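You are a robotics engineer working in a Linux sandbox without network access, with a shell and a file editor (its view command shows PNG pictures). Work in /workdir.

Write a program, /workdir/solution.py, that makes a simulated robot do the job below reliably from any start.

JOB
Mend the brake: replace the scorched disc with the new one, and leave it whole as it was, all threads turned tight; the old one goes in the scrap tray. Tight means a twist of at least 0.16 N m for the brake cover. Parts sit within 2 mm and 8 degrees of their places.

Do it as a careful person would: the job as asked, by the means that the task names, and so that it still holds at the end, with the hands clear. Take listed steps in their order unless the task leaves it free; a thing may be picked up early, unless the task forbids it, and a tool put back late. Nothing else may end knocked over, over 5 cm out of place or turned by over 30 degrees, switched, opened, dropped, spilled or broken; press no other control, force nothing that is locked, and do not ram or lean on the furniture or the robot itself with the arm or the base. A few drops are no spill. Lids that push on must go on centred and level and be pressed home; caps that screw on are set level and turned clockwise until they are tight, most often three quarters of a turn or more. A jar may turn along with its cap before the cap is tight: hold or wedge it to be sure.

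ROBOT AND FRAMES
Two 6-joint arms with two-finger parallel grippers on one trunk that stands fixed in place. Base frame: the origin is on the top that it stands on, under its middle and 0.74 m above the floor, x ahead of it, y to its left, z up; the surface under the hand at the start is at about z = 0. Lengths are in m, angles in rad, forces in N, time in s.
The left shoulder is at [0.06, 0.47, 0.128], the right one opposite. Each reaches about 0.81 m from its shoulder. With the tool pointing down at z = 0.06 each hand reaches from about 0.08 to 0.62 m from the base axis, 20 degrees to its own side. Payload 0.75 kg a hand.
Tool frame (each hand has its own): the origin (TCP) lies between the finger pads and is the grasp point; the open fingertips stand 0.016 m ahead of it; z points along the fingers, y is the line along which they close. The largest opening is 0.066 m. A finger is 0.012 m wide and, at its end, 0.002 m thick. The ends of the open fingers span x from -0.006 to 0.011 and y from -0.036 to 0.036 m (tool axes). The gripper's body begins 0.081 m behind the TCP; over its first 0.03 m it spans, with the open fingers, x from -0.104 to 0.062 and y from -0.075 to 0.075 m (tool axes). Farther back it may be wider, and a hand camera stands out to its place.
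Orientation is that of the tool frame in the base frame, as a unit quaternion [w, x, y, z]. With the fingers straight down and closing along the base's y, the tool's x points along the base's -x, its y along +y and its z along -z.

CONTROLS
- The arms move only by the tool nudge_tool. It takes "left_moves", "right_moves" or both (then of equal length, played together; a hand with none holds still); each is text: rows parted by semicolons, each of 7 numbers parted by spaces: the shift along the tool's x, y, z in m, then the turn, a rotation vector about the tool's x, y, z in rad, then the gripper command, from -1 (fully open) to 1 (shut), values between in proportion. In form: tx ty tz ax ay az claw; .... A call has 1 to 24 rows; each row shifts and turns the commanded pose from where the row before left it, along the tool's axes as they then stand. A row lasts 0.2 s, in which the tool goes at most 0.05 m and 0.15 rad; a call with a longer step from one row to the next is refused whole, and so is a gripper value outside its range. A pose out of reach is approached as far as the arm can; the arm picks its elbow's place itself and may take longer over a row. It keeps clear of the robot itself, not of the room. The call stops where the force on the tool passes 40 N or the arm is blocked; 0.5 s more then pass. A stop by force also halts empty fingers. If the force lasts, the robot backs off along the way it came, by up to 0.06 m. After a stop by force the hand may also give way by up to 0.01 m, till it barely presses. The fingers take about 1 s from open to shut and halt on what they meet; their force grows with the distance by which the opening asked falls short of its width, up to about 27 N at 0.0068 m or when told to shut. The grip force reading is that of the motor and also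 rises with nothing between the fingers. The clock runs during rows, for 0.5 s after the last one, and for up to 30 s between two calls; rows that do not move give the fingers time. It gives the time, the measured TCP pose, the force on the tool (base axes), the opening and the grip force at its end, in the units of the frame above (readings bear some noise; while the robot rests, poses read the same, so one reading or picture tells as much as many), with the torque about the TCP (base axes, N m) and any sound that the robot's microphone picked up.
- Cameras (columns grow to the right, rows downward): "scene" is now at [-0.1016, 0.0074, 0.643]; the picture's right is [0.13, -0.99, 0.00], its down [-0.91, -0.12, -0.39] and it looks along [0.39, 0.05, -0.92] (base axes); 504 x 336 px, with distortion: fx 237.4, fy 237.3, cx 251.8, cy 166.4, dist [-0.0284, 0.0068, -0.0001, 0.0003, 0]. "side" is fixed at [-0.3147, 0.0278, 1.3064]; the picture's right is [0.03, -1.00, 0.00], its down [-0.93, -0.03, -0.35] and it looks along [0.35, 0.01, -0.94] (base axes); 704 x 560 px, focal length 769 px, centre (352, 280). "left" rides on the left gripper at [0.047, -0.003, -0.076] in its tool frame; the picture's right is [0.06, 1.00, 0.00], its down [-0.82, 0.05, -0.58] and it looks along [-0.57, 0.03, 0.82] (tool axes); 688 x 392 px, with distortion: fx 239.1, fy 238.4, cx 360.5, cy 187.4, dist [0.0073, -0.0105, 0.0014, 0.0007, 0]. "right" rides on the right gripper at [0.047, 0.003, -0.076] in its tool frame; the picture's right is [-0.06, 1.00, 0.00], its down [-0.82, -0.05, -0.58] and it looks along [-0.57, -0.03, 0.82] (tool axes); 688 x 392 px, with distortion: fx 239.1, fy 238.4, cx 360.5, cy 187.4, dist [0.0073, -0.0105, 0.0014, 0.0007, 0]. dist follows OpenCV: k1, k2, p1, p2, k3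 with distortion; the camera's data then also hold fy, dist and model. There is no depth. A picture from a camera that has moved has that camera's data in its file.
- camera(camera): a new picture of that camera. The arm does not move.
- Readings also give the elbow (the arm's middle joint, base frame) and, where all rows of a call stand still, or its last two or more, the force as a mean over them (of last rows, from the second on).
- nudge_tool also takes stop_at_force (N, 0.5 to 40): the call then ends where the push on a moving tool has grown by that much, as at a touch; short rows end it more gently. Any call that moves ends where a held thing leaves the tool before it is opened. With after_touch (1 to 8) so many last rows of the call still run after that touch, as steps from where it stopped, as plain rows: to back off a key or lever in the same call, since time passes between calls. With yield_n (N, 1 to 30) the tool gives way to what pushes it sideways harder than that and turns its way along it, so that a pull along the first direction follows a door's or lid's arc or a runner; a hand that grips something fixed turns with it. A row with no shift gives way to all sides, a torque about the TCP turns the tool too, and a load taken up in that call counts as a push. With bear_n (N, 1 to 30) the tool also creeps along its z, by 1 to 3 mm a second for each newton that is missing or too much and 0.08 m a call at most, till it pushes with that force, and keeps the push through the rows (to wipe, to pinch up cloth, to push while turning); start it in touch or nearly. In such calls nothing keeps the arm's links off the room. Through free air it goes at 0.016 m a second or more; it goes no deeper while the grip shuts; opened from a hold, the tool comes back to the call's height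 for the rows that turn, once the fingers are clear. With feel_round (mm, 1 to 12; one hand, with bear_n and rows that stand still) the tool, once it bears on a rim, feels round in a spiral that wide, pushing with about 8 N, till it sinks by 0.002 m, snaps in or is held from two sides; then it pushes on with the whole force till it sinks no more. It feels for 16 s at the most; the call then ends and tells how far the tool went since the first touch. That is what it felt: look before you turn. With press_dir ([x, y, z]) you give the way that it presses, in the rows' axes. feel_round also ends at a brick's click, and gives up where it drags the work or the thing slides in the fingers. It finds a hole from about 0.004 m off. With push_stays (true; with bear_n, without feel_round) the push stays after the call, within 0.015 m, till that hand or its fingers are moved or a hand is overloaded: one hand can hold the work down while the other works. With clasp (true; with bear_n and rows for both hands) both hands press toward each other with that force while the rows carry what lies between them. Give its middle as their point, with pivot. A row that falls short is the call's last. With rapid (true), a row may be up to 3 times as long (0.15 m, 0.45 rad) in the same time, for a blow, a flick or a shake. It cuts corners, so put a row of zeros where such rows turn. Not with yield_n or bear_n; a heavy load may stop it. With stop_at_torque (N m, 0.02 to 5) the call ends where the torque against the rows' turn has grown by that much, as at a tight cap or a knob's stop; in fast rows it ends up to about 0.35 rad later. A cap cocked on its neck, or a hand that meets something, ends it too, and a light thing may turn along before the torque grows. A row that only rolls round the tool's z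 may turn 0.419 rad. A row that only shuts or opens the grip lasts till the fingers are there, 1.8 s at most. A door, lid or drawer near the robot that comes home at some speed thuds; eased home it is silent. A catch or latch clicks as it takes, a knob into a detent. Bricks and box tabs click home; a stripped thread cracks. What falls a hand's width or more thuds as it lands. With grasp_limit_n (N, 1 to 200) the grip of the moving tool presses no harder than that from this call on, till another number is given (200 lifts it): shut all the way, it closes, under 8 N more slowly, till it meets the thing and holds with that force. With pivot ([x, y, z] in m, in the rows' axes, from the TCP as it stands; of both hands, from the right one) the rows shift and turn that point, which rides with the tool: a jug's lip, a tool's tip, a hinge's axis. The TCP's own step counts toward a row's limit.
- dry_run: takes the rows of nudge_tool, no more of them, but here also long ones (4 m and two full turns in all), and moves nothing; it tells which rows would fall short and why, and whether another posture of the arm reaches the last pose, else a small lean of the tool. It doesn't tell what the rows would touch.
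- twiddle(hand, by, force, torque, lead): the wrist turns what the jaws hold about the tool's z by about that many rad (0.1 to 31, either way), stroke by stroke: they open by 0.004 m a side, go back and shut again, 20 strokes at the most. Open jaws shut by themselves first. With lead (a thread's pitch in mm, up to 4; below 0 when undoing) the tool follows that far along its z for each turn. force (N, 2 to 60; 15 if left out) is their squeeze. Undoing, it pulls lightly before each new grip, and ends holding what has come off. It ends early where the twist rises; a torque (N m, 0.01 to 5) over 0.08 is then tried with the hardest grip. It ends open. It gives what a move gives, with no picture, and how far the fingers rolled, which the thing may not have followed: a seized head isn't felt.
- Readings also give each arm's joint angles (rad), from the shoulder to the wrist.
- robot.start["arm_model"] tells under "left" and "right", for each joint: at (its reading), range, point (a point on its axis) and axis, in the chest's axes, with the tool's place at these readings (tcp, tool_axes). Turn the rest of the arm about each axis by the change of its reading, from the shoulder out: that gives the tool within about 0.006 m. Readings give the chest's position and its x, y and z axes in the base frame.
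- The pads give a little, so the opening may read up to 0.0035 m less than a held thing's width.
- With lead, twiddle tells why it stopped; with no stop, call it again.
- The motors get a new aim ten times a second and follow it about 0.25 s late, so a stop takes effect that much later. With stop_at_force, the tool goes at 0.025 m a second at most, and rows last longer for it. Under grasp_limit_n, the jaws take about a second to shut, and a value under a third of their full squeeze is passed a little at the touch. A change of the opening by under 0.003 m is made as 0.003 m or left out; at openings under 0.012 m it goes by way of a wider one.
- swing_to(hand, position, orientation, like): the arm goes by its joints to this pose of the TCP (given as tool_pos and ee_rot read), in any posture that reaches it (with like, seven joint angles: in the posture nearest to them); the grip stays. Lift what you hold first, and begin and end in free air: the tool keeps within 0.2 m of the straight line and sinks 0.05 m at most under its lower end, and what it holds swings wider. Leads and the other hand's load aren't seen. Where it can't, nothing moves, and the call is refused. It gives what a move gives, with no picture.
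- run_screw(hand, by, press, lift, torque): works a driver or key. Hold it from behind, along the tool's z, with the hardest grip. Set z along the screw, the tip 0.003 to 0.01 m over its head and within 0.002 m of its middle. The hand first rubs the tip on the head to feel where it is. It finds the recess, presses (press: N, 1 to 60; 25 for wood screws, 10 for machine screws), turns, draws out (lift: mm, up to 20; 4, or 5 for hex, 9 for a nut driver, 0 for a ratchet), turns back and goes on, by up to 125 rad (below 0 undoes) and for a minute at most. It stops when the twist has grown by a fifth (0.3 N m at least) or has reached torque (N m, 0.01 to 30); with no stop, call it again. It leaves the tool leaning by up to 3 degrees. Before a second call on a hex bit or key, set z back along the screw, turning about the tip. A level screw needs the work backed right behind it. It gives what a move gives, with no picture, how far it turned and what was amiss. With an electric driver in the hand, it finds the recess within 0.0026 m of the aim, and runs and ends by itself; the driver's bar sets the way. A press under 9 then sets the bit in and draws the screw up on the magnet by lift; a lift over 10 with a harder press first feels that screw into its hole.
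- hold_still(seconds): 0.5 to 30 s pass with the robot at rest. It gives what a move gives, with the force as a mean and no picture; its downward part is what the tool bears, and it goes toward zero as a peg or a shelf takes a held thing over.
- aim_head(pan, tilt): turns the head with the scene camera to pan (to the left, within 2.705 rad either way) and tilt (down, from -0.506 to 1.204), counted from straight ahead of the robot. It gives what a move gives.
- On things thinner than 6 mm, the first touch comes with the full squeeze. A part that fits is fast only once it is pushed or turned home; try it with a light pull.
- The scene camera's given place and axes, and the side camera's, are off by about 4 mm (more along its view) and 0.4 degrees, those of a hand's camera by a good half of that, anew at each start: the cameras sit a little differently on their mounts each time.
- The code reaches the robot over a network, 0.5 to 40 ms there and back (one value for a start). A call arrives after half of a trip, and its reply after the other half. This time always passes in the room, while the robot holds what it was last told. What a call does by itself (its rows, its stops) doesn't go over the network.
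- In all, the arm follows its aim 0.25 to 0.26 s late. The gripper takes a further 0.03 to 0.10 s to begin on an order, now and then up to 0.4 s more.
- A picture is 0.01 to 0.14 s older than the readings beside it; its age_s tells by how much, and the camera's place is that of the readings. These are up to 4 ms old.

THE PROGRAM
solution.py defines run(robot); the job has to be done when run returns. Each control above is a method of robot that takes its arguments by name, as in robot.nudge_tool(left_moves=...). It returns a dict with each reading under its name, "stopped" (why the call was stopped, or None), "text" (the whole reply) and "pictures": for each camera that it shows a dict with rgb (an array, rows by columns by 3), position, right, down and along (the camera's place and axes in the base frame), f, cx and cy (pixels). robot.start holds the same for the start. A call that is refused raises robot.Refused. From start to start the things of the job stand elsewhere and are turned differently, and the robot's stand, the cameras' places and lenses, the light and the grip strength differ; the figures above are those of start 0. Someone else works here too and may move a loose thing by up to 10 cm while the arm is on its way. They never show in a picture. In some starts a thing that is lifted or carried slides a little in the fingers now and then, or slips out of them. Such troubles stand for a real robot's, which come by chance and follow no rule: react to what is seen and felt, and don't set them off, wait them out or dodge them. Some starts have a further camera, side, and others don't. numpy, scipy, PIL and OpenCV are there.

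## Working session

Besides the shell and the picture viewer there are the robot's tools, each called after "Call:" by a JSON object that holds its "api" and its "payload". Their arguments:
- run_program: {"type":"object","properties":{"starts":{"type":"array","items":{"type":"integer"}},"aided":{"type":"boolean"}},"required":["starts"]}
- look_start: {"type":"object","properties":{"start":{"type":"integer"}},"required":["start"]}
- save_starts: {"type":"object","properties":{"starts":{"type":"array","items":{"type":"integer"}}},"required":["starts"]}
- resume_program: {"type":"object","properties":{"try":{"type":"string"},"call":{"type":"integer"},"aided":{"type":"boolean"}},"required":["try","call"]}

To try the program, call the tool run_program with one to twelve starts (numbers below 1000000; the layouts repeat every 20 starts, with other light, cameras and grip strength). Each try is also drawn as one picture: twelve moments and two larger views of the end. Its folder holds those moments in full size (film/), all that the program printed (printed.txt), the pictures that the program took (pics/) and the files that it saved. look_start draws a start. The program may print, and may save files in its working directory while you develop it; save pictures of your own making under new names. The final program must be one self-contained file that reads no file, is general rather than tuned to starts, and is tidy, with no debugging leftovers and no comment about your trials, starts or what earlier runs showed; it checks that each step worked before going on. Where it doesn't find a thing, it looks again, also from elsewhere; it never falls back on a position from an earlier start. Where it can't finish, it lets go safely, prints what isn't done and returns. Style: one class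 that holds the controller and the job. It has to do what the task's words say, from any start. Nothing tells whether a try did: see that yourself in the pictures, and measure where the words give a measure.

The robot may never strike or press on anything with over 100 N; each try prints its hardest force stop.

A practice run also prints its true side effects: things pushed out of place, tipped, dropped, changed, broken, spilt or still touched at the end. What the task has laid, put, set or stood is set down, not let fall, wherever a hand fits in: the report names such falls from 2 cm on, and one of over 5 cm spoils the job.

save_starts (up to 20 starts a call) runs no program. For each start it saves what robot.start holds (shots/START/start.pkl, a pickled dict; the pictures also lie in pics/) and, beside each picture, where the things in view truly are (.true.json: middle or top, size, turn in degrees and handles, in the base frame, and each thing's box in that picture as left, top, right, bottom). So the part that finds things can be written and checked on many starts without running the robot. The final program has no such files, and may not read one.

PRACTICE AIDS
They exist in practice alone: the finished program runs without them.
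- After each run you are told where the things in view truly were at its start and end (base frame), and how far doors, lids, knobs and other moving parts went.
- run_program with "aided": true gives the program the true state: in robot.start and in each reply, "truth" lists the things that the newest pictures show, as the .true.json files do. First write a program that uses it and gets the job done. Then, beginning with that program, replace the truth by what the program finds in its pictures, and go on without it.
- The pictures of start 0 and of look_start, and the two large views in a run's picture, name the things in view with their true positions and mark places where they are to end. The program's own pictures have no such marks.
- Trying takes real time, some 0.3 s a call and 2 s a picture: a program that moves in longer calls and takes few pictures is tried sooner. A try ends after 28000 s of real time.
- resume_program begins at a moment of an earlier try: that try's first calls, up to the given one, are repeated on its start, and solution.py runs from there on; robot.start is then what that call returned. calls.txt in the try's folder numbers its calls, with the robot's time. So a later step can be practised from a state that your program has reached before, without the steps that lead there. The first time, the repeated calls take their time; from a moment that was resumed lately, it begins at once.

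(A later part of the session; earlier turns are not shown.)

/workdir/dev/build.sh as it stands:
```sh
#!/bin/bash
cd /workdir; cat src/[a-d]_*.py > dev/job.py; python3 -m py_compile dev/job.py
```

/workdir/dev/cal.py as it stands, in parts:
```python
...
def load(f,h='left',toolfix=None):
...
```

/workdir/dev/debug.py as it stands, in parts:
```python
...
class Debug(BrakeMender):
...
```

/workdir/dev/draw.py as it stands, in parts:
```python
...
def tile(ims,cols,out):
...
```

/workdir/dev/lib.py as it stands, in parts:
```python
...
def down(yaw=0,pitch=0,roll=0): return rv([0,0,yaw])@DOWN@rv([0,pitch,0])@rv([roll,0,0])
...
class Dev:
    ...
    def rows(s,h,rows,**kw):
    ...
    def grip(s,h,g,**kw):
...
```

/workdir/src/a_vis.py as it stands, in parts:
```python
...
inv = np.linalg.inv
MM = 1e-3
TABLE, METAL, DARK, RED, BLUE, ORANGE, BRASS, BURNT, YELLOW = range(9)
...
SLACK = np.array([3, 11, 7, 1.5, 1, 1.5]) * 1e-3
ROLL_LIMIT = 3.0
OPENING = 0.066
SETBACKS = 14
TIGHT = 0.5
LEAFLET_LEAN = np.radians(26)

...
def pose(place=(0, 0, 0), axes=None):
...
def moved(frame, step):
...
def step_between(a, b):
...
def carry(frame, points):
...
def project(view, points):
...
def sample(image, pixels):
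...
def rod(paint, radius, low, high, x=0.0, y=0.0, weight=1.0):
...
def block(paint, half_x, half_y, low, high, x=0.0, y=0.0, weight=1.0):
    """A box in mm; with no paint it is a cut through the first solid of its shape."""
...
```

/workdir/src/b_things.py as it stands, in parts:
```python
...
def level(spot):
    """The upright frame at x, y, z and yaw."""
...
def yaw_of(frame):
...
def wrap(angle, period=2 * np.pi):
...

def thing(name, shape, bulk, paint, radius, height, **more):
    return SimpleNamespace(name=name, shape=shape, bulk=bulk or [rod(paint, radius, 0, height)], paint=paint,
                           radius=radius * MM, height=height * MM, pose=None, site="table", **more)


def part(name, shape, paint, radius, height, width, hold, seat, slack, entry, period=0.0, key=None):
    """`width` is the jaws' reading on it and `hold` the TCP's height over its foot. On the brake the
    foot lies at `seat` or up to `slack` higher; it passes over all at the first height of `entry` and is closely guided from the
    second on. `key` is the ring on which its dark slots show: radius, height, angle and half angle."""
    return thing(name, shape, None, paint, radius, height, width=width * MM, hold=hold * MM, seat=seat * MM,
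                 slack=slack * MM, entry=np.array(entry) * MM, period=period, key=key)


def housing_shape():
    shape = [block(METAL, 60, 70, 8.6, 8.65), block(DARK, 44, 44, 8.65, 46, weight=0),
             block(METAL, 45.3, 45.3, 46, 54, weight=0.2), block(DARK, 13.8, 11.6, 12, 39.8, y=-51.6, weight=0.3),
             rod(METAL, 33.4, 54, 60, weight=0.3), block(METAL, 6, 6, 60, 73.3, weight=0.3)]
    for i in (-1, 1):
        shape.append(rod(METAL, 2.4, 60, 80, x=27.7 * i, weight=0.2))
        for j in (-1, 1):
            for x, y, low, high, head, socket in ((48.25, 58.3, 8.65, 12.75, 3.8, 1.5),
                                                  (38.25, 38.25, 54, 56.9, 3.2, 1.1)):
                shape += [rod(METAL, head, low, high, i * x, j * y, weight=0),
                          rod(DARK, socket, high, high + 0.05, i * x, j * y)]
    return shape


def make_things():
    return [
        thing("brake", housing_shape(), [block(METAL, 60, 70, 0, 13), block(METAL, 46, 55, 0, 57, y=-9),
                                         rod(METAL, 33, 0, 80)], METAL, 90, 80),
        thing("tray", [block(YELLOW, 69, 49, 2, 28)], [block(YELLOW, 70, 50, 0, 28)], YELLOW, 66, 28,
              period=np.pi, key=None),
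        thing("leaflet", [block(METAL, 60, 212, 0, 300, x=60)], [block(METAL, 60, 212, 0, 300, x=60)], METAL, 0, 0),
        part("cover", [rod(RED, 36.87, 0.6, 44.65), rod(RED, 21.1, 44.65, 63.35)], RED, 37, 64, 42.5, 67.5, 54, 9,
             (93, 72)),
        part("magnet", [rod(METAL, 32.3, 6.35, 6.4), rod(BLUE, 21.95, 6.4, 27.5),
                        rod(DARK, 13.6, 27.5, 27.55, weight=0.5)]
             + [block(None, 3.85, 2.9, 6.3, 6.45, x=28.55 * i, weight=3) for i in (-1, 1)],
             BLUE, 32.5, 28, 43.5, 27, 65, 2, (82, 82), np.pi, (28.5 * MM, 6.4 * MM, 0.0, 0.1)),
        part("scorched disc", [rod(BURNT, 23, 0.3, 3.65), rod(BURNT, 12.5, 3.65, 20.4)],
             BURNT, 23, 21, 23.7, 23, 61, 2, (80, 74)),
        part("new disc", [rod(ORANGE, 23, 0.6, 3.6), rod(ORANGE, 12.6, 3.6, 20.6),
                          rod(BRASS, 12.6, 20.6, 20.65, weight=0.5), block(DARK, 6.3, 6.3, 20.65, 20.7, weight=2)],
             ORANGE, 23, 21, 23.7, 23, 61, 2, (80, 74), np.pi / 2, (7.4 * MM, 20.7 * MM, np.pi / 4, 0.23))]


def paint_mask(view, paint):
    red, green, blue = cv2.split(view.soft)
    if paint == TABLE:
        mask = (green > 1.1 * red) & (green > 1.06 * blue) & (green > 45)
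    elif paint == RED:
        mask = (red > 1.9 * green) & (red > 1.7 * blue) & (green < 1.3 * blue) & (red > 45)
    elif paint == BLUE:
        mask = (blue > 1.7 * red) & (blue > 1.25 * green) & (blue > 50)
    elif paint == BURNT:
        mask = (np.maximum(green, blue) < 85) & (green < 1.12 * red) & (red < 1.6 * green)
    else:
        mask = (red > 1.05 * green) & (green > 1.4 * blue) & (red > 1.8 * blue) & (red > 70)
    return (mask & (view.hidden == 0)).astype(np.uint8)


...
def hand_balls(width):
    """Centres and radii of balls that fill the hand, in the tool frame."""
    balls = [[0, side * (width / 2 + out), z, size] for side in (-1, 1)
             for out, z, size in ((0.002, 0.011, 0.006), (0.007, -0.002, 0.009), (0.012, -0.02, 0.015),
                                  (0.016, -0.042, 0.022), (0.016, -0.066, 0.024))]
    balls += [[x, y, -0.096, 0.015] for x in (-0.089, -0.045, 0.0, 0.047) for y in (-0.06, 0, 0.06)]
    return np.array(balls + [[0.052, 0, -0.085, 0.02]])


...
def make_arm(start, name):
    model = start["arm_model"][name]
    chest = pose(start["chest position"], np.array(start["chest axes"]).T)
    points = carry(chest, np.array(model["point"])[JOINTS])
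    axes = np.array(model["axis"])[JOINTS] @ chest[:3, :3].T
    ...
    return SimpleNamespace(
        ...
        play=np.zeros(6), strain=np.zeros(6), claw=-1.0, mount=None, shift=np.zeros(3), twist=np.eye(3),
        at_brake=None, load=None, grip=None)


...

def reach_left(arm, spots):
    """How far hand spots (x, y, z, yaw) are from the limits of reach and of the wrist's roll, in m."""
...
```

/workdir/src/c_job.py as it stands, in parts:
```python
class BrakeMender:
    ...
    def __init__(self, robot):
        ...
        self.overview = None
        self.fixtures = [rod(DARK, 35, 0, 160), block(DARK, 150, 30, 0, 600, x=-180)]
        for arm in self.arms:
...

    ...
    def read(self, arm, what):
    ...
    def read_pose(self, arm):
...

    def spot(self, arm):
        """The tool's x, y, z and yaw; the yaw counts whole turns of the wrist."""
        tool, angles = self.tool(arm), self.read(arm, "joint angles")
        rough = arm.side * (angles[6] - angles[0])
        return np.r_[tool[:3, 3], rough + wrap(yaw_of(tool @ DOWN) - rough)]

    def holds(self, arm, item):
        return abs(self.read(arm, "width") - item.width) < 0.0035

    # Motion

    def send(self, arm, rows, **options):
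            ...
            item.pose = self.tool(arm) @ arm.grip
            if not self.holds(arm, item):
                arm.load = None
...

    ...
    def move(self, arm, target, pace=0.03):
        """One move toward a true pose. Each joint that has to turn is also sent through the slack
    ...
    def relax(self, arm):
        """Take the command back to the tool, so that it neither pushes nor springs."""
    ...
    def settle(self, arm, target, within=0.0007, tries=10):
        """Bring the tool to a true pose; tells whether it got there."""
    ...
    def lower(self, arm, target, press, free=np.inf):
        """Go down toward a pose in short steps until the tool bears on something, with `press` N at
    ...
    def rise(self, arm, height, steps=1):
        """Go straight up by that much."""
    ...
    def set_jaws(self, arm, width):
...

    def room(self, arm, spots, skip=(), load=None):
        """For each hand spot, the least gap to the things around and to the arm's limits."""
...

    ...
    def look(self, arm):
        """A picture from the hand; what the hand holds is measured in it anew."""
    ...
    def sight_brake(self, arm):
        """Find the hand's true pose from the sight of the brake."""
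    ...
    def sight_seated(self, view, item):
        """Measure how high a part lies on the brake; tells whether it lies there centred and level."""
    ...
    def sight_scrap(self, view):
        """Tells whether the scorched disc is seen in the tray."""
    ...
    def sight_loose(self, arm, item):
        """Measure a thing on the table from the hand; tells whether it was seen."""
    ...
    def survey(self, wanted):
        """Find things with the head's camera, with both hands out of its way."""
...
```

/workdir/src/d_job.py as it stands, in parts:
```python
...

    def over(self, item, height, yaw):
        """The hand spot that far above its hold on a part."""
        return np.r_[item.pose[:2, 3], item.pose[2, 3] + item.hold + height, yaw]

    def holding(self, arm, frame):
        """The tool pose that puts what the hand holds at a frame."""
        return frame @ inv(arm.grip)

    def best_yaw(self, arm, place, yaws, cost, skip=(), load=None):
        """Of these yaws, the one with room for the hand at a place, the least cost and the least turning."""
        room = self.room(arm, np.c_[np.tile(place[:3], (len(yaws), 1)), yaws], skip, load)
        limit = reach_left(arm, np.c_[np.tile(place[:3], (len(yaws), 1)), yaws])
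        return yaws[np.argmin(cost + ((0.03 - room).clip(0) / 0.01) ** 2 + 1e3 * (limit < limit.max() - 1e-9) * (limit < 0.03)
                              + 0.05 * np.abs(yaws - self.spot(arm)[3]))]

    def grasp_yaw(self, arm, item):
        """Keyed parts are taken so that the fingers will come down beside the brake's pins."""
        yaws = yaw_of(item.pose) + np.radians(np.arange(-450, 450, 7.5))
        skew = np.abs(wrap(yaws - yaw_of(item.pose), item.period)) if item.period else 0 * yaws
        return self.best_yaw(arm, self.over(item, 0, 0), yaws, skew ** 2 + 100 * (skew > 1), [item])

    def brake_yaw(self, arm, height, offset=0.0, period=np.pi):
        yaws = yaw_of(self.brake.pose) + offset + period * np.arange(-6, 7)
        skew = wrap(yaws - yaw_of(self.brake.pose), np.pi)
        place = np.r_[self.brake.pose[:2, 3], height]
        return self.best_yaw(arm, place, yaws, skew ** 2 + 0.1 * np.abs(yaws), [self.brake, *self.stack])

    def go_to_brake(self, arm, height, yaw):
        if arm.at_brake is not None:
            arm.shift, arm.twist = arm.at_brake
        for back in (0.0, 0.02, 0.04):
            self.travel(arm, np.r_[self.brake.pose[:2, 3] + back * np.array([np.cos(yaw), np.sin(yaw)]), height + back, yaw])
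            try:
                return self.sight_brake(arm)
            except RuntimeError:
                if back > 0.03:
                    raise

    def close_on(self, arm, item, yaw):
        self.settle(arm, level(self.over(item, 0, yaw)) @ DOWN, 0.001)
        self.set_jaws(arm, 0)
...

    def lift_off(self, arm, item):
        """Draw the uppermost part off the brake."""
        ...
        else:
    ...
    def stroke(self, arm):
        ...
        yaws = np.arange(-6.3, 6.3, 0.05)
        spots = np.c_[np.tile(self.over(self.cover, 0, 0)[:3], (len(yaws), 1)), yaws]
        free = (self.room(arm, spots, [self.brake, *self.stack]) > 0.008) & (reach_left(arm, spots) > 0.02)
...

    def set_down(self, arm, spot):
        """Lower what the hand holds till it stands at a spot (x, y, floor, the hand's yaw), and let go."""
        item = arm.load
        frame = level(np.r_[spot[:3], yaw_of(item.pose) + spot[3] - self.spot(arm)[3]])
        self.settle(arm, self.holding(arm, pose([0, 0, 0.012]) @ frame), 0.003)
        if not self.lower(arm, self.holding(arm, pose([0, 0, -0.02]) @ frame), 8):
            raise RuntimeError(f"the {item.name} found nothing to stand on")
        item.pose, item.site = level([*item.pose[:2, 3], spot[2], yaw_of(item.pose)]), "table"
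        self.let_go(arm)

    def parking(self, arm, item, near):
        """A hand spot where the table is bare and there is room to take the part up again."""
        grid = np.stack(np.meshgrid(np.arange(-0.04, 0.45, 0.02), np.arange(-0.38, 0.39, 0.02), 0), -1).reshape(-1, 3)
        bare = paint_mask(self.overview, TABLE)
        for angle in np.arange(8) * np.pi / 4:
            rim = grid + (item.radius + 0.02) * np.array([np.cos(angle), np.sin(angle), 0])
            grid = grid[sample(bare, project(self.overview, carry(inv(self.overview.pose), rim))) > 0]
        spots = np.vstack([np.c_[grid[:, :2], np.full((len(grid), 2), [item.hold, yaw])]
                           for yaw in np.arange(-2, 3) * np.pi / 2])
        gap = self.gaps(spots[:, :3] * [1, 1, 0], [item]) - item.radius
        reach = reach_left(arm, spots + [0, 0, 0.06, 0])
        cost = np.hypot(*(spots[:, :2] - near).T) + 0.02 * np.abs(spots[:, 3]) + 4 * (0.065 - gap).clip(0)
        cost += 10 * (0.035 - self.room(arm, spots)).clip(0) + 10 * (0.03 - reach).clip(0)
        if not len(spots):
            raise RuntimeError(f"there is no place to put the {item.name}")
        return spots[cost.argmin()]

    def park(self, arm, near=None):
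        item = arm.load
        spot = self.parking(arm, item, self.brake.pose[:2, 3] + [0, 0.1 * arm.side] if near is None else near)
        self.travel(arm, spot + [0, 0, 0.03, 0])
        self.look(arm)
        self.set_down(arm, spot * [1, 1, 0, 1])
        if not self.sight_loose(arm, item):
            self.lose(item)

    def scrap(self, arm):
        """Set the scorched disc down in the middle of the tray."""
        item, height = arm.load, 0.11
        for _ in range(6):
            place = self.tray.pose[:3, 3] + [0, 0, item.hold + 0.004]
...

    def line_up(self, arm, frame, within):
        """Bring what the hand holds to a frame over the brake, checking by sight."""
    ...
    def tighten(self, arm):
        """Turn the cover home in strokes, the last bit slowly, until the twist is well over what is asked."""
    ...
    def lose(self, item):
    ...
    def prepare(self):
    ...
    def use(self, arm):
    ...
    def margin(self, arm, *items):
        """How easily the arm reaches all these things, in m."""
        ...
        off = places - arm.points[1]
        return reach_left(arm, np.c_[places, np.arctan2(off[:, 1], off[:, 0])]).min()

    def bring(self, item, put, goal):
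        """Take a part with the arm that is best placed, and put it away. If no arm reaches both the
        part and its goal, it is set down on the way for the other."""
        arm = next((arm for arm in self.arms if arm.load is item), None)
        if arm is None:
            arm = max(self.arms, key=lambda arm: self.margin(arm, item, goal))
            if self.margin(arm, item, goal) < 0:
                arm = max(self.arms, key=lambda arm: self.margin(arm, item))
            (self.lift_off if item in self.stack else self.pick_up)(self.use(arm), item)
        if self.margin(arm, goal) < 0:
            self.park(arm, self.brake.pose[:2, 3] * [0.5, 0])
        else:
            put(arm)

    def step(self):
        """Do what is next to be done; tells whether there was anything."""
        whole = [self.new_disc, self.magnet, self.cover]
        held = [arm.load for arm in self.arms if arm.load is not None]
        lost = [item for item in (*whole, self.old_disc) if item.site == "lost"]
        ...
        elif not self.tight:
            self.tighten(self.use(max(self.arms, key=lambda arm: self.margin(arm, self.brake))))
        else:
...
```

View /workdir/v/m.png

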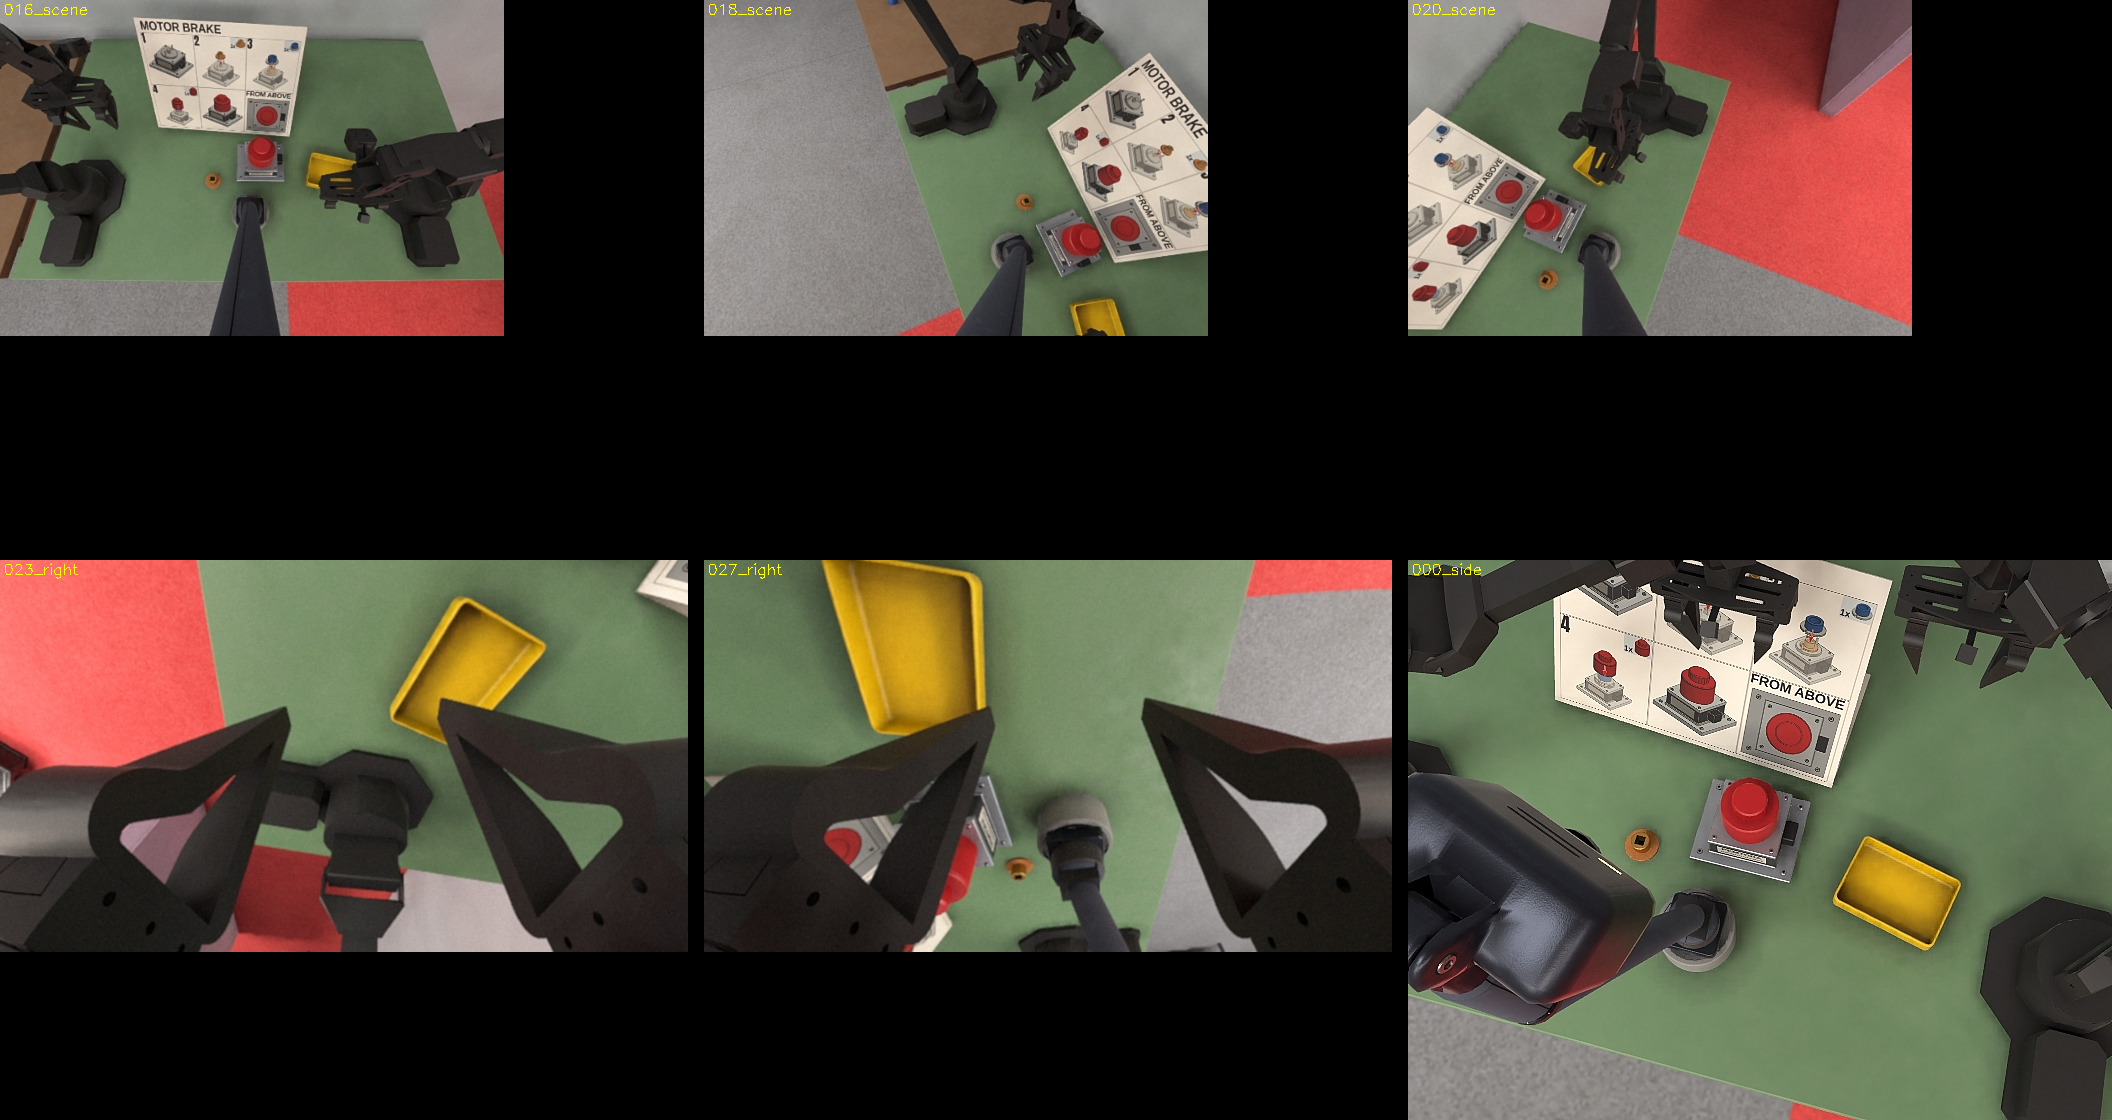

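```bash
cd /workdir && cp -r src dev/src_020 && python3 - <<'EOF'
def sub(s,a,b,n=1):
    assert s.count(a)>=1,a
    if n: assert s.count(a)==n,(a,s.count(a))
    return s.replace(a,b)
def cut(s,a,b,new):
    i=s.index(a); j=s.index(b,i) if b else len(s); return s[:i]+new+s[j:]
p='src/b_things.py'; s=open(p).read()
s=cut(s,'def thing(','def housing_shape','''def thing(name, shape, bulk, paint, radius, height, **more):
    return SimpleNamespace(name=name, shape=shape, bulk=bulk or [rod(paint, radius, 0, height)], paint=paint,
                           radius=radius * MM, height=height * MM, pose=None, site="table", **more)


def pinch(width, height, aside=0.0, rest=0.0):
    """A way to take a part: the jaws' reading on it, the pads' place over its foot and off its axis,
    in mm, and the lean, in degrees, at which it is to be set down from there."""
    return SimpleNamespace(width=width * MM, height=height * MM, aside=aside * MM, rest=np.radians(rest))


def part(name, shape, paint, radius, height, top, under, seat, slack, entry, period=0.0, key=None):
    """A part is taken by its `top`, or from `under` where it lies upside down. On the brake its foot
    lies at `seat` or up to `slack` higher; it passes over all at the first height of `entry` and is
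    closely guided from the second on. `key` is the ring on which its dark slots show: radius, height,
    angle and half angle."""
    return thing(name, shape, None, paint, radius, height, top=top, under=under, hold=top.height + PAD,
                 seat=seat * MM, slack=slack * MM, entry=np.array(entry) * MM, period=period, key=key)


''')
s=cut(s,'def make_things','def paint_mask','''def make_things():
    housing = [block(METAL, 60, 70, 0, 13), block(METAL, 46, 55, 0, 57, y=-9), rod(METAL, 33, 0, 60),
               block(METAL, 31, 7, 0, 80)]
    sheet = [block(METAL, 60, 212, 0, 300, x=60)]
    return [
        thing("brake", housing_shape(), housing, METAL, 90, 80),
        thing("tray", [block(YELLOW, 69, 49, 2, 28)], [block(YELLOW, 70, 50, 0, 28)], YELLOW, 66, 28,
              period=np.pi, key=None),
        thing("leaflet", sheet, sheet, METAL, 0, 0),
        part("cover", [rod(RED, 36.87, 0.6, 44.65), rod(RED, 21.1, 44.65, 63.35)],
             RED, 37, 64, pinch(42.5, 58.5), pinch(3, 7, 35.5, 90), 54, 9, (93, 72)),
        part("magnet", [rod(METAL, 32.3, 6.35, 6.4), rod(BLUE, 21.95, 6.4, 27.5),
                        rod(DARK, 13.6, 27.5, 27.55, weight=0.5)]
             + [block(None, 3.85, 2.9, 6.3, 6.45, x=28.55 * i, weight=3) for i in (-1, 1)],
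             BLUE, 32.5, 28, pinch(43.5, 18), pinch(20, 3, 22, 116), 65, 2, (82, 82),
             np.pi, (28.5 * MM, 6.4 * MM, 0.0, 0.1)),
        part("scorched disc", [rod(BURNT, 23, 0.3, 3.65), rod(BURNT, 12.5, 3.65, 20.4)],
             BURNT, 23, 21, pinch(23.7, 14), pinch(44.5, 2, 0, 121), 61, 2, (80, 74)),
        part("new disc", [rod(ORANGE, 23, 0.6, 3.6), rod(ORANGE, 12.6, 3.6, 20.6),
                          rod(BRASS, 12.6, 20.6, 20.65, weight=0.5), block(DARK, 6.3, 6.3, 20.65, 20.7, weight=2)],
             ORANGE, 23, 21, pinch(23.7, 14), pinch(44.5, 2, 0, 121), 61, 2, (80, 74),
             np.pi / 2, (7.4 * MM, 20.7 * MM, np.pi / 4, 0.23))]


def rims(item):
    """Points around the edges of a part's two main rounds."""
    angle = np.arange(8) * np.pi / 4
    return np.vstack([np.c_[np.cos(angle), np.sin(angle), np.ones(8)] * [*solid.half, z]
                      for solid in item.shape[:2] for z in (solid.low, solid.high)])


''')
s=sub(s,'''    return np.array(balls + [[0.052, 0, -0.085, 0.02]])''','''    return np.array(balls + [[0.052, 0, -0.085, 0.02], [0, 0, -0.14, 0.04], [0, 0, -0.2, 0.045]])''')
s=sub(s,'at_brake=None, load=None, grip=None)','at_brake=None, load=None, grip=None, pinch=None, square=False)')
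s=cut(s,'def reach_left',None,'''def spots_of(place, yaw, pitch=0.0):
    """Hand spots: the TCP's x, y and z, the yaw, and the pitch about the line along which the fingers
    close. At a pitch of 0 they point down; over 0 the wrist leans toward the yaw's heading."""
    return np.stack(np.broadcast_arrays(*np.moveaxis(np.asarray(place, float), -1, 0), yaw, pitch), -1)


def hand_at(spots):
    """The tool's pose at a hand spot, or at each of many."""
    frames = np.tile(np.eye(4), spots.shape[:-1] + (1, 1))
    frames[..., :3, :3] = Rotation.from_euler("ZY", spots[..., 3:] + [0, np.pi]).as_matrix()
    frames[..., :3, 3] = spots[..., :3]
    return frames


def drawn_back(spots, length):
    return spots_of(spots[..., :3] - length * hand_at(spots)[..., :3, 2], spots[..., 3], spots[..., 4])


def reach_left(arm, spots):
    """How far hand spots are from the limits of reach and of the wrist's bend and roll, in m."""
    axes = hand_at(spots)[:, :3, :3]
    off = spots[:, :3] - arm.hand * axes[:, :, 2] - arm.points[1]
    flat, far, bearing = np.hypot(*off[:, :2].T), np.linalg.norm(off, axis=1), np.arctan2(off[:, 1], off[:, 0])
    slope = np.arctan2(off[:, 2], flat) - np.arccos(np.minimum(far / arm.span, 1))
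    x, y, z = np.einsum("nij,in->jn", axes, [np.cos(bearing), np.sin(bearing), np.tan(slope)] * np.cos(slope))
    roll, bend = spots[:, 3] - bearing, np.arccos(z.clip(-1, 1))
    roll += wrap(np.arctan2(-y, -x) - roll)
    angle = np.min([ROLL_LIMIT - np.abs(roll), BEND_LIMIT - bend, bend - 0.3], axis=0)
    return np.min([arm.span - far, flat - 0.14, angle * 0.25], axis=0)
''')
open(p,'w').write(s)

p='src/a_vis.py'; s=open(p).read()
s=sub(s,'ROLL_LIMIT = 3.0\n','ROLL_LIMIT = 3.0\nBEND_LIMIT = 2.18\nPITCHES = np.radians([-50, 40])\nPAD = 0.009\n')
open(p,'w').write(s)

p='src/c_job.py'; s=open(p).read()
s=sub(s,'self.fixtures = [rod(DARK, 35, 0, 160), block(DARK, 150, 30, 0, 600, x=-180)]','self.fixtures = [rod(DARK, 52, 0, 35), rod(DARK, 35, 0, 160), block(DARK, 150, 30, 0, 600, x=-180)]')
s=cut(s,'    def spot(self, arm):','    # Motion','''    def spot(self, arm):
        """The hand's spot; its yaw counts whole turns of the wrist."""
        tool, angles = self.tool(arm), self.read(arm, "joint angles")
        rough = arm.side * (angles[6] - angles[0])
        yaw = rough + wrap(np.arctan2(-tool[0, 1], tool[1, 1]) - rough)
        return spots_of(tool[:3, 3], yaw, np.arctan2(tool[2, 0], -tool[2, 2]))

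    def holds(self, arm):
        return abs(self.read(arm, "width") - arm.pinch.width) < 0.0035

''')
s=sub(s,'if not self.holds(arm, item):','if not self.holds(arm):')
s=cut(s,'    def room(self','    # Sight','''    def room(self, arm, spots, skip=(), width=0.0):
        """For each hand spot, the least gap to the things around, to the table and to the arm's limits."""
        balls = hand_balls(width or self.read(arm, "width") + 0.012 * (arm.load is not None))
        if arm.load is not None:
            balls = np.vstack([balls, np.c_[carry(arm.grip, rims(arm.load)), np.zeros(32)]])
        points = spots[:, None, :3] + balls[:, :3] @ hand_at(spots)[:, :3, :3].transpose(0, 2, 1)
        gaps = self.gaps(points.reshape(-1, 3), [arm.load, *skip]).reshape(len(spots), -1)
        gaps = np.minimum(gaps, points[..., 2] + np.where(balls[:, 2] > -0.05, 0.035, 0.01)) - balls[:, 3]
        return np.minimum(gaps.min(1), reach_left(arm, spots) + 0.015)

    def travel(self, arm, goal):
        """Go to a hand spot by the straight or once bent path that keeps clearest of things."""
        start = self.spot(arm)
        top, way = max(start[2], goal[2]), goal - start
        bends = [start + way / 2]
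        for wide in (False, True):
            if wide:
                bends += [np.r_[start[:2] + way[:2] * share + off, z, start[3:] + way[3:] * turned]
                          for share in (0, 0.5, 1) for off in ((0, 0), (0.06, 0), (-0.06, 0), (0, 0.06 * arm.side))
                          for z in (goal[2], top, top + 0.025, top + 0.06) for turned in (0, 0.5, 1)]
            via = np.array(bends)[:, None]
            shares = np.linspace(0.1, 1, 10)[:, None]
            paths = np.concatenate([start + (via - start) * shares, via + (goal - via) * shares], 1)
            tight = (0.025 - self.room(arm, paths.reshape(-1, 5))).clip(0).reshape(len(paths), -1)
            if tight.max() == 0:
                break
        steps = np.diff(paths, axis=1, prepend=np.tile(start, (len(paths), 1, 1))) * [1, 1, 1, 0.05, 0.05]
        best = np.argmin(np.linalg.norm(steps, axis=2).sum(1) + 300 * (tight ** 2).sum(1))
        for corner in [bends[best]] * bool(best) + [goal]:
            yaw, pitch = np.abs(corner - start)[3:]
            count = int(yaw / 2.6 + yaw * pitch) + 1
            for share in np.arange(1, count + 1) / count:
                self.move(arm, hand_at(start + (corner - start) * share))
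            start = corner
        arm.strain = np.zeros(6)

    def stand_by(self, arm):
        goal = spots_of([*arm.points[0, :2] + [0.11, -0.14 * arm.side], 0.22], 0.0)
        if np.abs(self.spot(arm) - goal).max() > 0.04:
            self.travel(arm, goal)

''')
open(p,'w').write(s)

p='src/d_job.py'; s=open(p).read()
s=cut(s,'    def over(self','    def lift_off','''    def over(self, item, height, yaw):
        """The hand spot that far above its hold on an upright part."""
        return spots_of(item.pose[:3, 3] + [0, 0, item.hold + height], yaw)

    def holding(self, arm, frame):
        """The tool pose that puts what the hand holds at a frame."""
        return frame @ inv(arm.grip)

    def hang(self, arm, pitch=0.0):
        """How far what the hand holds reaches below the TCP."""
        return -carry(hand_at(spots_of([0, 0, 0], 0.0, pitch)) @ arm.grip, rims(arm.load))[:, 2].min()

    def hardship(self, arm, spots, skip=(), width=0.0):
        """What speaks against each hand spot: little room, little reach and much turning."""
        cramp = (0.03 - self.room(arm, spots, skip, width)).clip(0) / 0.01
        stretch = (0.03 - reach_left(arm, spots)).clip(0) / 0.01
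        return cramp ** 2 + stretch ** 2 + 0.05 * np.abs(spots - self.spot(arm))[:, 3:].sum(1)

    def best_yaw(self, arm, place, yaws, cost, skip=()):
        return yaws[np.argmin(cost + self.hardship(arm, spots_of(place, yaws), skip))]

    def plan_grasp(self, arm, item):
        """The best way to take a loose part. One that stands is taken from straight above, where there
        is room, and so that the fingers will come down beside the brake's pins. One that lies is taken
        so that the hand can turn it up."""
        axis = item.pose[:3, 2]
        hold = item.under if axis[2] < -0.8 else item.top
        if abs(axis[2]) > 0.985:
            yaws = yaw_of(item.pose) + np.radians(np.arange(-450, 450, 15))
        else:
            yaws = np.arctan2(axis[1], axis[0]) + np.pi * np.arange(-3, 4)
        spots = spots_of([0, 0, 0], yaws[:, None], np.radians(np.arange(-50, 41, 10))).reshape(-1, 5)
        axes = hand_at(spots)[:, :3, :3]
        slant = np.arctan2(-axes[:, :, 0] @ axis, -axes[:, :, 2] @ axis)
        pads = np.c_[0.003 * np.abs(np.sin(slant)), np.full((len(spots), 2), [hold.aside, PAD])]
        spots[:, :3] = carry(item.pose, [0, 0, hold.height]) - (axes @ pads[..., None])[..., 0]
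        cost = np.maximum(*(self.hardship(arm, drawn_back(spots, back), [item], hold.width + 0.02) for back in (0, 0.05)))
        square = (spots[:, 4] == 0) & (item.site == "table")
        skew = np.abs(wrap(spots[:, 3] - yaw_of(item.pose), item.period)) if item.period else 0.0
        short = (np.abs(slant + np.clip(-slant, *PITCHES)) - hold.rest).clip(0)
        cost += np.where(square, skew ** 2 + 100 * (skew > 1), 3 + spots[:, 4] ** 2 + (short / 0.4) ** 2)
        best = cost.argmin()
        return SimpleNamespace(spot=spots[best], cost=cost[best], pinch=hold, square=square[best])

    def brake_yaw(self, arm, height, offset=0.0, period=np.pi):
        yaws = yaw_of(self.brake.pose) + offset + period * np.arange(-6, 7)
        skew = wrap(yaws - yaw_of(self.brake.pose), np.pi)
        place = np.r_[self.brake.pose[:2, 3], height]
        return self.best_yaw(arm, place, yaws, skew ** 2 + 0.1 * np.abs(yaws), [self.brake, *self.stack])

    def go_to_brake(self, arm, height, yaw):
        if arm.at_brake is not None:
            arm.shift, arm.twist = arm.at_brake
        for back in (0.0, 0.02, 0.04):
            place = np.r_[self.brake.pose[:2, 3], height] + back * np.array([np.cos(yaw), np.sin(yaw), 1])
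            self.travel(arm, spots_of(place, yaw))
            try:
                return self.sight_brake(arm)
            except RuntimeError:
                if back > 0.03:
                    raise

    def close_on(self, arm, item, spot, hold, square=True):
        self.settle(arm, hand_at(spot), 0.001)
        self.set_jaws(arm, 0)
        arm.pinch, arm.square = hold, square
        if not self.holds(arm):
            self.set_jaws(arm, hold.width + 0.024)
            raise RuntimeError(f"the fingers missed the {item.name}")
        arm.load, arm.grip = item, inv(self.tool(arm)) @ item.pose
        arm.grip[1, 3] = (inv(hand_at(spot)) @ item.pose)[1, 3]

    def let_go(self, arm):
        """Open without pressing, first only a little, and draw the hand back clear."""
        arm.load = None
        self.relax(arm)
        self.set_jaws(arm, arm.pinch.width + 0.01)
        self.move(arm, self.tool(arm) @ pose([0, 0, -0.028]), 0.012)
        self.set_jaws(arm, arm.pinch.width + 0.024)

    def pick_up(self, arm, item):
        """Take a loose part, following it if it has been moved."""
        plan, back = self.plan_grasp(arm, item), 0.06
        self.set_jaws(arm, plan.pinch.width + 0.024)
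        for _ in range(8):
            if back > 0.05:
                self.travel(arm, drawn_back(plan.spot, back))
            else:
                self.settle(arm, hand_at(drawn_back(plan.spot, back)), 0.002)
            if not self.sight_loose(arm, item):
                self.lose(item)
                raise RuntimeError(f"the {item.name} isn't where it was")
            aimed, plan = plan.spot, self.plan_grasp(arm, item)
            off, turned = np.linalg.norm(plan.spot[:3] - aimed[:3]), np.abs(plan.spot - aimed)[3:].max()
            if off < 0.006 and back < 0.05 and turned < 0.3:
                break
            back = 0.028 if off < 0.025 and turned < 0.3 else 0.06
        else:
            raise RuntimeError(f"the hand didn't come over the {item.name}")
        if abs(self.read(arm, "width") - plan.pinch.width - 0.02) > 0.008:
            self.set_jaws(arm, plan.pinch.width + 0.024)
        self.close_on(arm, item, plan.spot, plan.pinch, plan.square)
        item.site = "hand"
        self.rise(arm, 0.025 if plan.square else 0.05)
        self.look(arm)

    def grasp_on_brake(self, arm, item, yaw):
        self.set_jaws(arm, item.top.width + 0.024)
        self.go_to_brake(arm, item.pose[2, 3] + item.hold + 0.04, yaw)
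        self.settle(arm, hand_at(self.over(item, 0.026, yaw)), 0.002)
        if not self.sight_seated(self.sight_brake(arm), item):
            self.lose(item)
            raise RuntimeError(f"the {item.name} isn't seen on the brake")
        self.close_on(arm, item, self.over(item, 0, yaw), item.top)

''')
s=sub(s,'spots = np.c_[np.tile(self.over(self.cover, 0, 0)[:3], (len(yaws), 1)), yaws]','spots = self.over(self.cover, 0, yaws)')
s=cut(s,'    def set_down(self','    def line_up','''    def set_down(self, arm, spot):
        """Lower what the hand holds till it stands, with the hand at about this spot, and let go."""
        item = arm.load
        self.settle(arm, hand_at(spot + [0, 0, 0.012, 0, 0]), 0.003)
        if not self.lower(arm, hand_at(spot - [0, 0, 0.02, 0, 0]), 8):
            raise RuntimeError(f"the {item.name} found nothing to stand on")
        item.pose, item.site = level([*item.pose[:2, 3], 0, yaw_of(item.pose)]), "table"
        self.let_go(arm)

    def parking(self, arm, near):
        """A hand spot at which the held part is best turned up, where the table is bare and there is
        room to take it up again."""
        item = arm.load
        slant = np.arctan2(-arm.grip[0, 2], -arm.grip[2, 2])
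        pitch = 0.0 if arm.square else np.clip(np.sign(slant) * arm.pinch.rest - slant, *PITCHES)
        grid = np.stack(np.meshgrid(np.arange(-0.04, 0.45, 0.02), np.arange(-0.38, 0.39, 0.02), 0), -1).reshape(-1, 3)
        bare = paint_mask(self.overview, TABLE)
        for angle in np.arange(8) * np.pi / 4:
            rim = grid + (item.radius + 0.02) * np.array([np.cos(angle), np.sin(angle), 0])
            grid = grid[sample(bare, project(self.overview, carry(inv(self.overview.pose), rim))) > 0]
        if not len(grid):
            raise RuntimeError(f"there is no place to put the {item.name}")
        yaws = np.arange(-2, 3) * np.pi / 2
        spots = spots_of(grid[:, None] + [0, 0, self.hang(arm, pitch)], yaws, pitch).reshape(-1, 5)
        gap = self.gaps(spots[:, :3] * [1, 1, 0], [item]) - item.radius
        reach = reach_left(arm, spots + [0, 0, 0.06, 0, 0])
        cost = np.hypot(*(spots[:, :2] - near).T) + 0.02 * np.abs(spots[:, 3]) + 4 * (0.065 - gap).clip(0)
        cost += 10 * (0.035 - self.room(arm, spots)).clip(0) + 10 * (0.03 - reach).clip(0)
        return spots[cost.argmin()]

    def park(self, arm, near=None):
        item = arm.load
        spot = self.parking(arm, self.brake.pose[:2, 3] + [0, 0.1 * arm.side] if near is None else near)
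        self.travel(arm, spot + [0, 0, 0.03, 0, 0])
        self.look(arm)
        self.set_down(arm, spot)
        if not self.sight_loose(arm, item):
            self.lose(item)

    def scrap(self, arm):
        """Set the scorched disc down in the middle of the tray."""
        item, height = arm.load, 0.11
        floor = np.array([0, 0, self.hang(arm) + 0.004])
        for _ in range(6):
            place = self.tray.pose[:3, 3] + floor
            yaws = np.radians(np.arange(-360, 360, 10.0))
            skew = wrap(yaws - yaw_of(self.tray.pose) - np.pi / 2, np.pi)
            yaw = self.best_yaw(arm, place, yaws, 2 * skew ** 2, [self.tray])
            self.travel(arm, spots_of(place + [-0.012 * np.cos(yaw), -0.012 * np.sin(yaw), height], yaw))
            if not self.sight_loose(arm, self.tray):
                self.survey([self.tray])
            off = np.hypot(*(self.tray.pose[:2, 3] - place[:2]))
            if off < 0.012 and self.spot(arm)[2] < place[2] + 0.08:
                break
            height = 0.05 if off < 0.03 else 0.11
        else:
            raise RuntimeError("the hand didn't come over the tray")
        self.set_down(arm, spots_of(self.tray.pose[:3, 3] + floor, yaw))
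        self.rise(arm, 0.03)
        if not self.sight_scrap(self.look(arm)):
            self.lose(item)

''')
s=sub(s,'return reach_left(arm, np.c_[places, np.arctan2(off[:, 1], off[:, 0])]).min()','return reach_left(arm, spots_of(places, np.arctan2(off[:, 1], off[:, 0]))).min()')
s=cut(s,'    def bring(self','    def step(self','''    def bring(self, item, put, goal):
        """Take a part with the arm that is best placed, and put it away. It is set down on the way
        if the hand holds it askew, or if only the other arm reaches its goal."""
        arm = next((arm for arm in self.arms if arm.load is item), None)
        if arm is None and item in self.stack:
            arm = max(self.arms, key=lambda arm: self.margin(arm, item, goal))
            self.lift_off(self.use(arm if self.margin(arm, item) > 0 else self.fitter()), item)
        elif arm is None:
            self.pick_up(self.use(min(self.arms, key=lambda arm: self.plan_grasp(arm, item).cost
                                      + 3 * (self.margin(arm, goal) < 0) - 10 * self.margin(arm, item, goal))), item)
        elif self.margin(arm, goal) < 0:
            self.park(arm, self.brake.pose[:2, 3] * [0.5, 0])
        elif arm.square or item is self.old_disc:
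            put(arm)
        else:
            self.park(arm)

''')
s=sub(s,'self.tighten(self.use(max(self.arms, key=lambda arm: self.margin(arm, self.brake))))','self.tighten(self.use(self.fitter()))')
s=sub(s,'    def bring(self','''    def fitter(self):
        """The arm that reaches the brake more easily."""
        return max(self.arms, key=lambda arm: self.margin(arm, self.brake))

    def bring(self''')
open(p,'w').write(s)
EOF
dev/build.sh; grep -n "\.width\|DOWN" src/*.py | grep -v "pinch.width\|hold.width\|top.width"
cat > solution.py <<'EOF'
import sys; sys.path.insert(0,'/workdir/dev')
from debug import *
def run(robot):
    d=Debug(robot); d.prepare()
    rng=np.random.default_rng(int(abs(robot.start['left_tool_pos'][0])*1e4)); out=[]
    d.things=[]
    for k in range(900):
        arm=d.arms[k%2]
        if k%4<3:
            a=rng.uniform(-0.5,2.2)*arm.side; r=rng.uniform(0.07,0.16); pl=[r*np.cos(a),r*np.sin(a),rng.uniform(0.02,0.1)]
        else: pl=[rng.uniform(-0.1,0.4),arm.side*rng.uniform(0,0.45),rng.uniform(0.02,0.1)]
        sp=spots_of(pl,rng.uniform(-4.5,4.5),rng.choice([0,rng.uniform(-0.87,0.7)]))
        if reach_left(arm,sp[None])[0]<-0.03: continue
        st=d.spot(arm); hi=sp.copy(); hi[:3]=[0.15,0.22*arm.side,0.13]
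        near=sp.copy(); 
        if k%4<3: near[:2]*=0.22/r
        else: near[2]+=0.05
        way=[st+(hi-st)*s for s in np.linspace(0,1,5)[1:]]+[near,sp]
        T=d.read_pose(arm); rows=[]
        for w in way:
            N=hand_at(w); rows.append(step_between(T,N)); T=N
        try: r_=robot.dry_run(**{arm.name+'_moves':';'.join(' '.join('%.5f'%v for v in (*x,-1)) for x in rows)})['text']
        except robot.Refused as e: r_='refused '+str(e)
        out.append((arm.name,sp,r_))
    pickle.dump((out,d.arms,d.fixtures),open('dry.pkl','wb'))
EOF
```

```text
src/a_vis.py:11:DOWN = np.diag([-1.0, 1, -1, 1])
```

Call:
{"api": "run_program", "payload": {"starts": [36,3], "aided": true}}

```text
start 36: the program ran to its end; ended at 27 s after 589 calls; force stops 0; side effects: none; picture: runs/023_start36/film.png
truly, at the start (base frame, m): disc middle [0.098, 0.108, 0.011], turned -1.0 degrees; brake cover middle [0.155, -0.03, 0.086], turned -90.0 degrees; brake tray top [0.116, -0.238, 0.004], turned -103.0 degrees; brake leaflet middle [0.357, 0.079, 0.133], turned -95.0 degrees; scrap tray middle [0.116, -0.238, 0.014], turned -103.0 degrees
truly, at the end (base frame, m): disc middle [0.098, 0.108, 0.011], turned -1.0 degrees; brake cover middle [0.155, -0.03, 0.086], turned -90.0 degrees; brake tray top [0.116, -0.238, 0.004], turned -103.0 degrees; scrap tray middle [0.116, -0.238, 0.014], turned -103.0 degrees; brake leaflet middle [0.357, 0.079, 0.133], turned -95.0 degrees

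start 3: the program ran to its end; ended at 34 s after 591 calls; force stops 0; side effects: none; picture: runs/023_start3/film.png
truly, at the start (base frame, m): disc middle [0.262, 0.269, 0.011], turned -150.0 degrees; brake cover middle [0.205, 0.07, 0.086], turned -90.0 degrees; brake tray top [0.162, -0.138, 0.004], turned -76.0 degrees; brake leaflet middle [0.468, 0.037, 0.133], turned -96.0 degrees; scrap tray middle [0.162, -0.138, 0.014], turned -76.0 degrees
truly, at the end (base frame, m): disc middle [0.262, 0.269, 0.011], turned -150.0 degrees; brake cover middle [0.205, 0.07, 0.086], turned -90.0 degrees; brake tray top [0.162, -0.138, 0.004], turned -76.0 degrees; scrap tray middle [0.162, -0.138, 0.014], turned -76.0 degrees; brake leaflet middle [0.468, 0.037, 0.133], turned -96.0 degrees
```

```bash
cd /workdir && cat > dev/t_dry.py <<'EOF'
import sys,pickle,re,collections
sys.path.insert(0,'/workdir/dev')
from job import *
np.set_printoptions(precision=3,suppress=True,linewidth=200)
out=[]
for d in ('023_start36','023_start3'):
    o,arms,fix=pickle.load(open('/workdir/runs/%s/dry.pkl'%d,'rb')); out+=o
class M(BrakeMender):
    def __init__(s):
        s.robot=None; s.things=[]; s.arms=arms; s.fixtures=fix
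m=M()
if len(sys.argv)>1: m.fixtures=eval(sys.argv[1])+fix[3:]
print(collections.Counter(re.sub(r'[-\d.]+','#',t)[:110] for _,_,t in out).most_common(12))
rows=[]
for n,sp,t in out:
    arm=[a for a in arms if a.name==n][0]
    balls=hand_balls(0.066); pts=carry(hand_at(sp),balls[:,:3]); g=m.gaps(pts,[])-balls[:,3]
    k='ok' if 'every row' in t else 'body' if "robot's body" in t else 'other'
    first=re.search(r'row (\d)',t); first=int(first.group(1)) if first else 0
    rows.append((k,first,g.min(),reach_left(arm,sp[None])[0],n,sp,t,balls[g.argmin()],pts[g.argmin()]))
ok=[r for r in rows if r[1] in(0,6)]
for lo in np.arange(-0.03,0.05,0.005):
    b=[r for r in ok if lo<=r[2]<lo+0.005 and r[3]>0.02]; print('gap %.3f'%lo,collections.Counter(r[0] for r in b))
for lo in np.arange(-0.03,0.05,0.01):
    b=[r for r in rows if lo<=r[3]<lo+0.01 and r[2]>0.03]; print('reach %.3f'%lo,collections.Counter(r[0] for r in b))
for r in sorted([r for r in ok if r[0]!='ok' and r[2]>0.008 and r[3]>0.01],key=lambda r:-r[2])[:25]: print(r[0],'%.3f %.3f'%r[2:4],r[4],r[5],r[7],r[8],r[6][38:130])
EOF
python3 dev/t_dry.py
```

```text
[('every row is in reach', 851), ("left hand would fall short: row # (row #: the arm would meet the robot's body; short by # m and # rad; no clea", 137), ("right hand would fall short: row # (row #: the arm would meet the robot's body; short by # m and # rad; no cle", 83), ("right hand would fall short: row #, # (row #: the arm would meet the robot's body; short by # m and # rad; no ", 22), ('right hand would fall short: row #, # (row #: joint # at its end (# is at the shoulder); short by # m and # ra', 20), ('left hand would fall short: row #, # (row #: joint # at its end (# is at the shoulder); short by # m and # rad', 13), ('right hand would fall short: row #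 (row #: joint # at its end (# is at the shoulder); short by # m and # rad; ', 11), ('left hand would fall short: row # (row #: joint # at its end (# is at the shoulder); short by # m and # rad; a', 10), ('left hand would fall short: row # (row #: joint # at its end (# is at the shoulder); short by # m and # rad; n', 4), ('right hand would fall short: row # (row #: the arm is stretched; short by # m and # rad; another posture of th', 3), ('right hand would fall short: row #, #, # (row #: joint # at its end (# is at the shoulder); short by # m and #', 3), ('left hand would fall short: row #, # (row #: the arm is stretched; short by # m and # rad; no clear posture re', 3)]
gap -0.030 Counter({'body': 31, 'ok': 19})
gap -0.025 Counter({'ok': 32, 'body': 23})
gap -0.020 Counter({'ok': 56, 'body': 19})
gap -0.015 Counter({'ok': 35, 'body': 15})
gap -0.010 Counter({'ok': 54, 'body': 6})
gap -0.005 Counter({'ok': 43, 'body': 4})
gap 0.000 Counter({'ok': 56, 'body': 3})
gap 0.005 Counter({'ok': 64, 'body': 1})
gap 0.010 Counter({'ok': 42})
gap 0.015 Counter({'ok': 39})
gap 0.020 Counter({'ok': 38})
gap 0.025 Counter({'ok': 40})
gap 0.030 Counter({'ok': 35})
gap 0.035 Counter({'ok': 18})
gap 0.040 Counter({'ok': 23})
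gap 0.045 Counter({'ok': 20})
reach -0.030 Counter({'other': 3})
reach -0.020 Counter({'other': 4, 'ok': 2})
reach -0.010 Counter({'other': 3, 'ok': 2})
reach 0.000 Counter({'ok': 6, 'other': 5})
reach 0.010 Counter({'ok': 8})
reach 0.020 Counter({'ok': 8, 'other': 3})
reach 0.030 Counter({'ok': 6})
reach 0.040 Counter({'ok': 15, 'other': 2})
body 0.009 0.148 left [ 0.08   0.045  0.098 -2.901  0.   ] [-0.089  0.    -0.096  0.015] [-0.006  0.024  0.194]  6: the arm would meet the robot's body; short by 0.004 m and 0.0 rad; no clear posture reac
```

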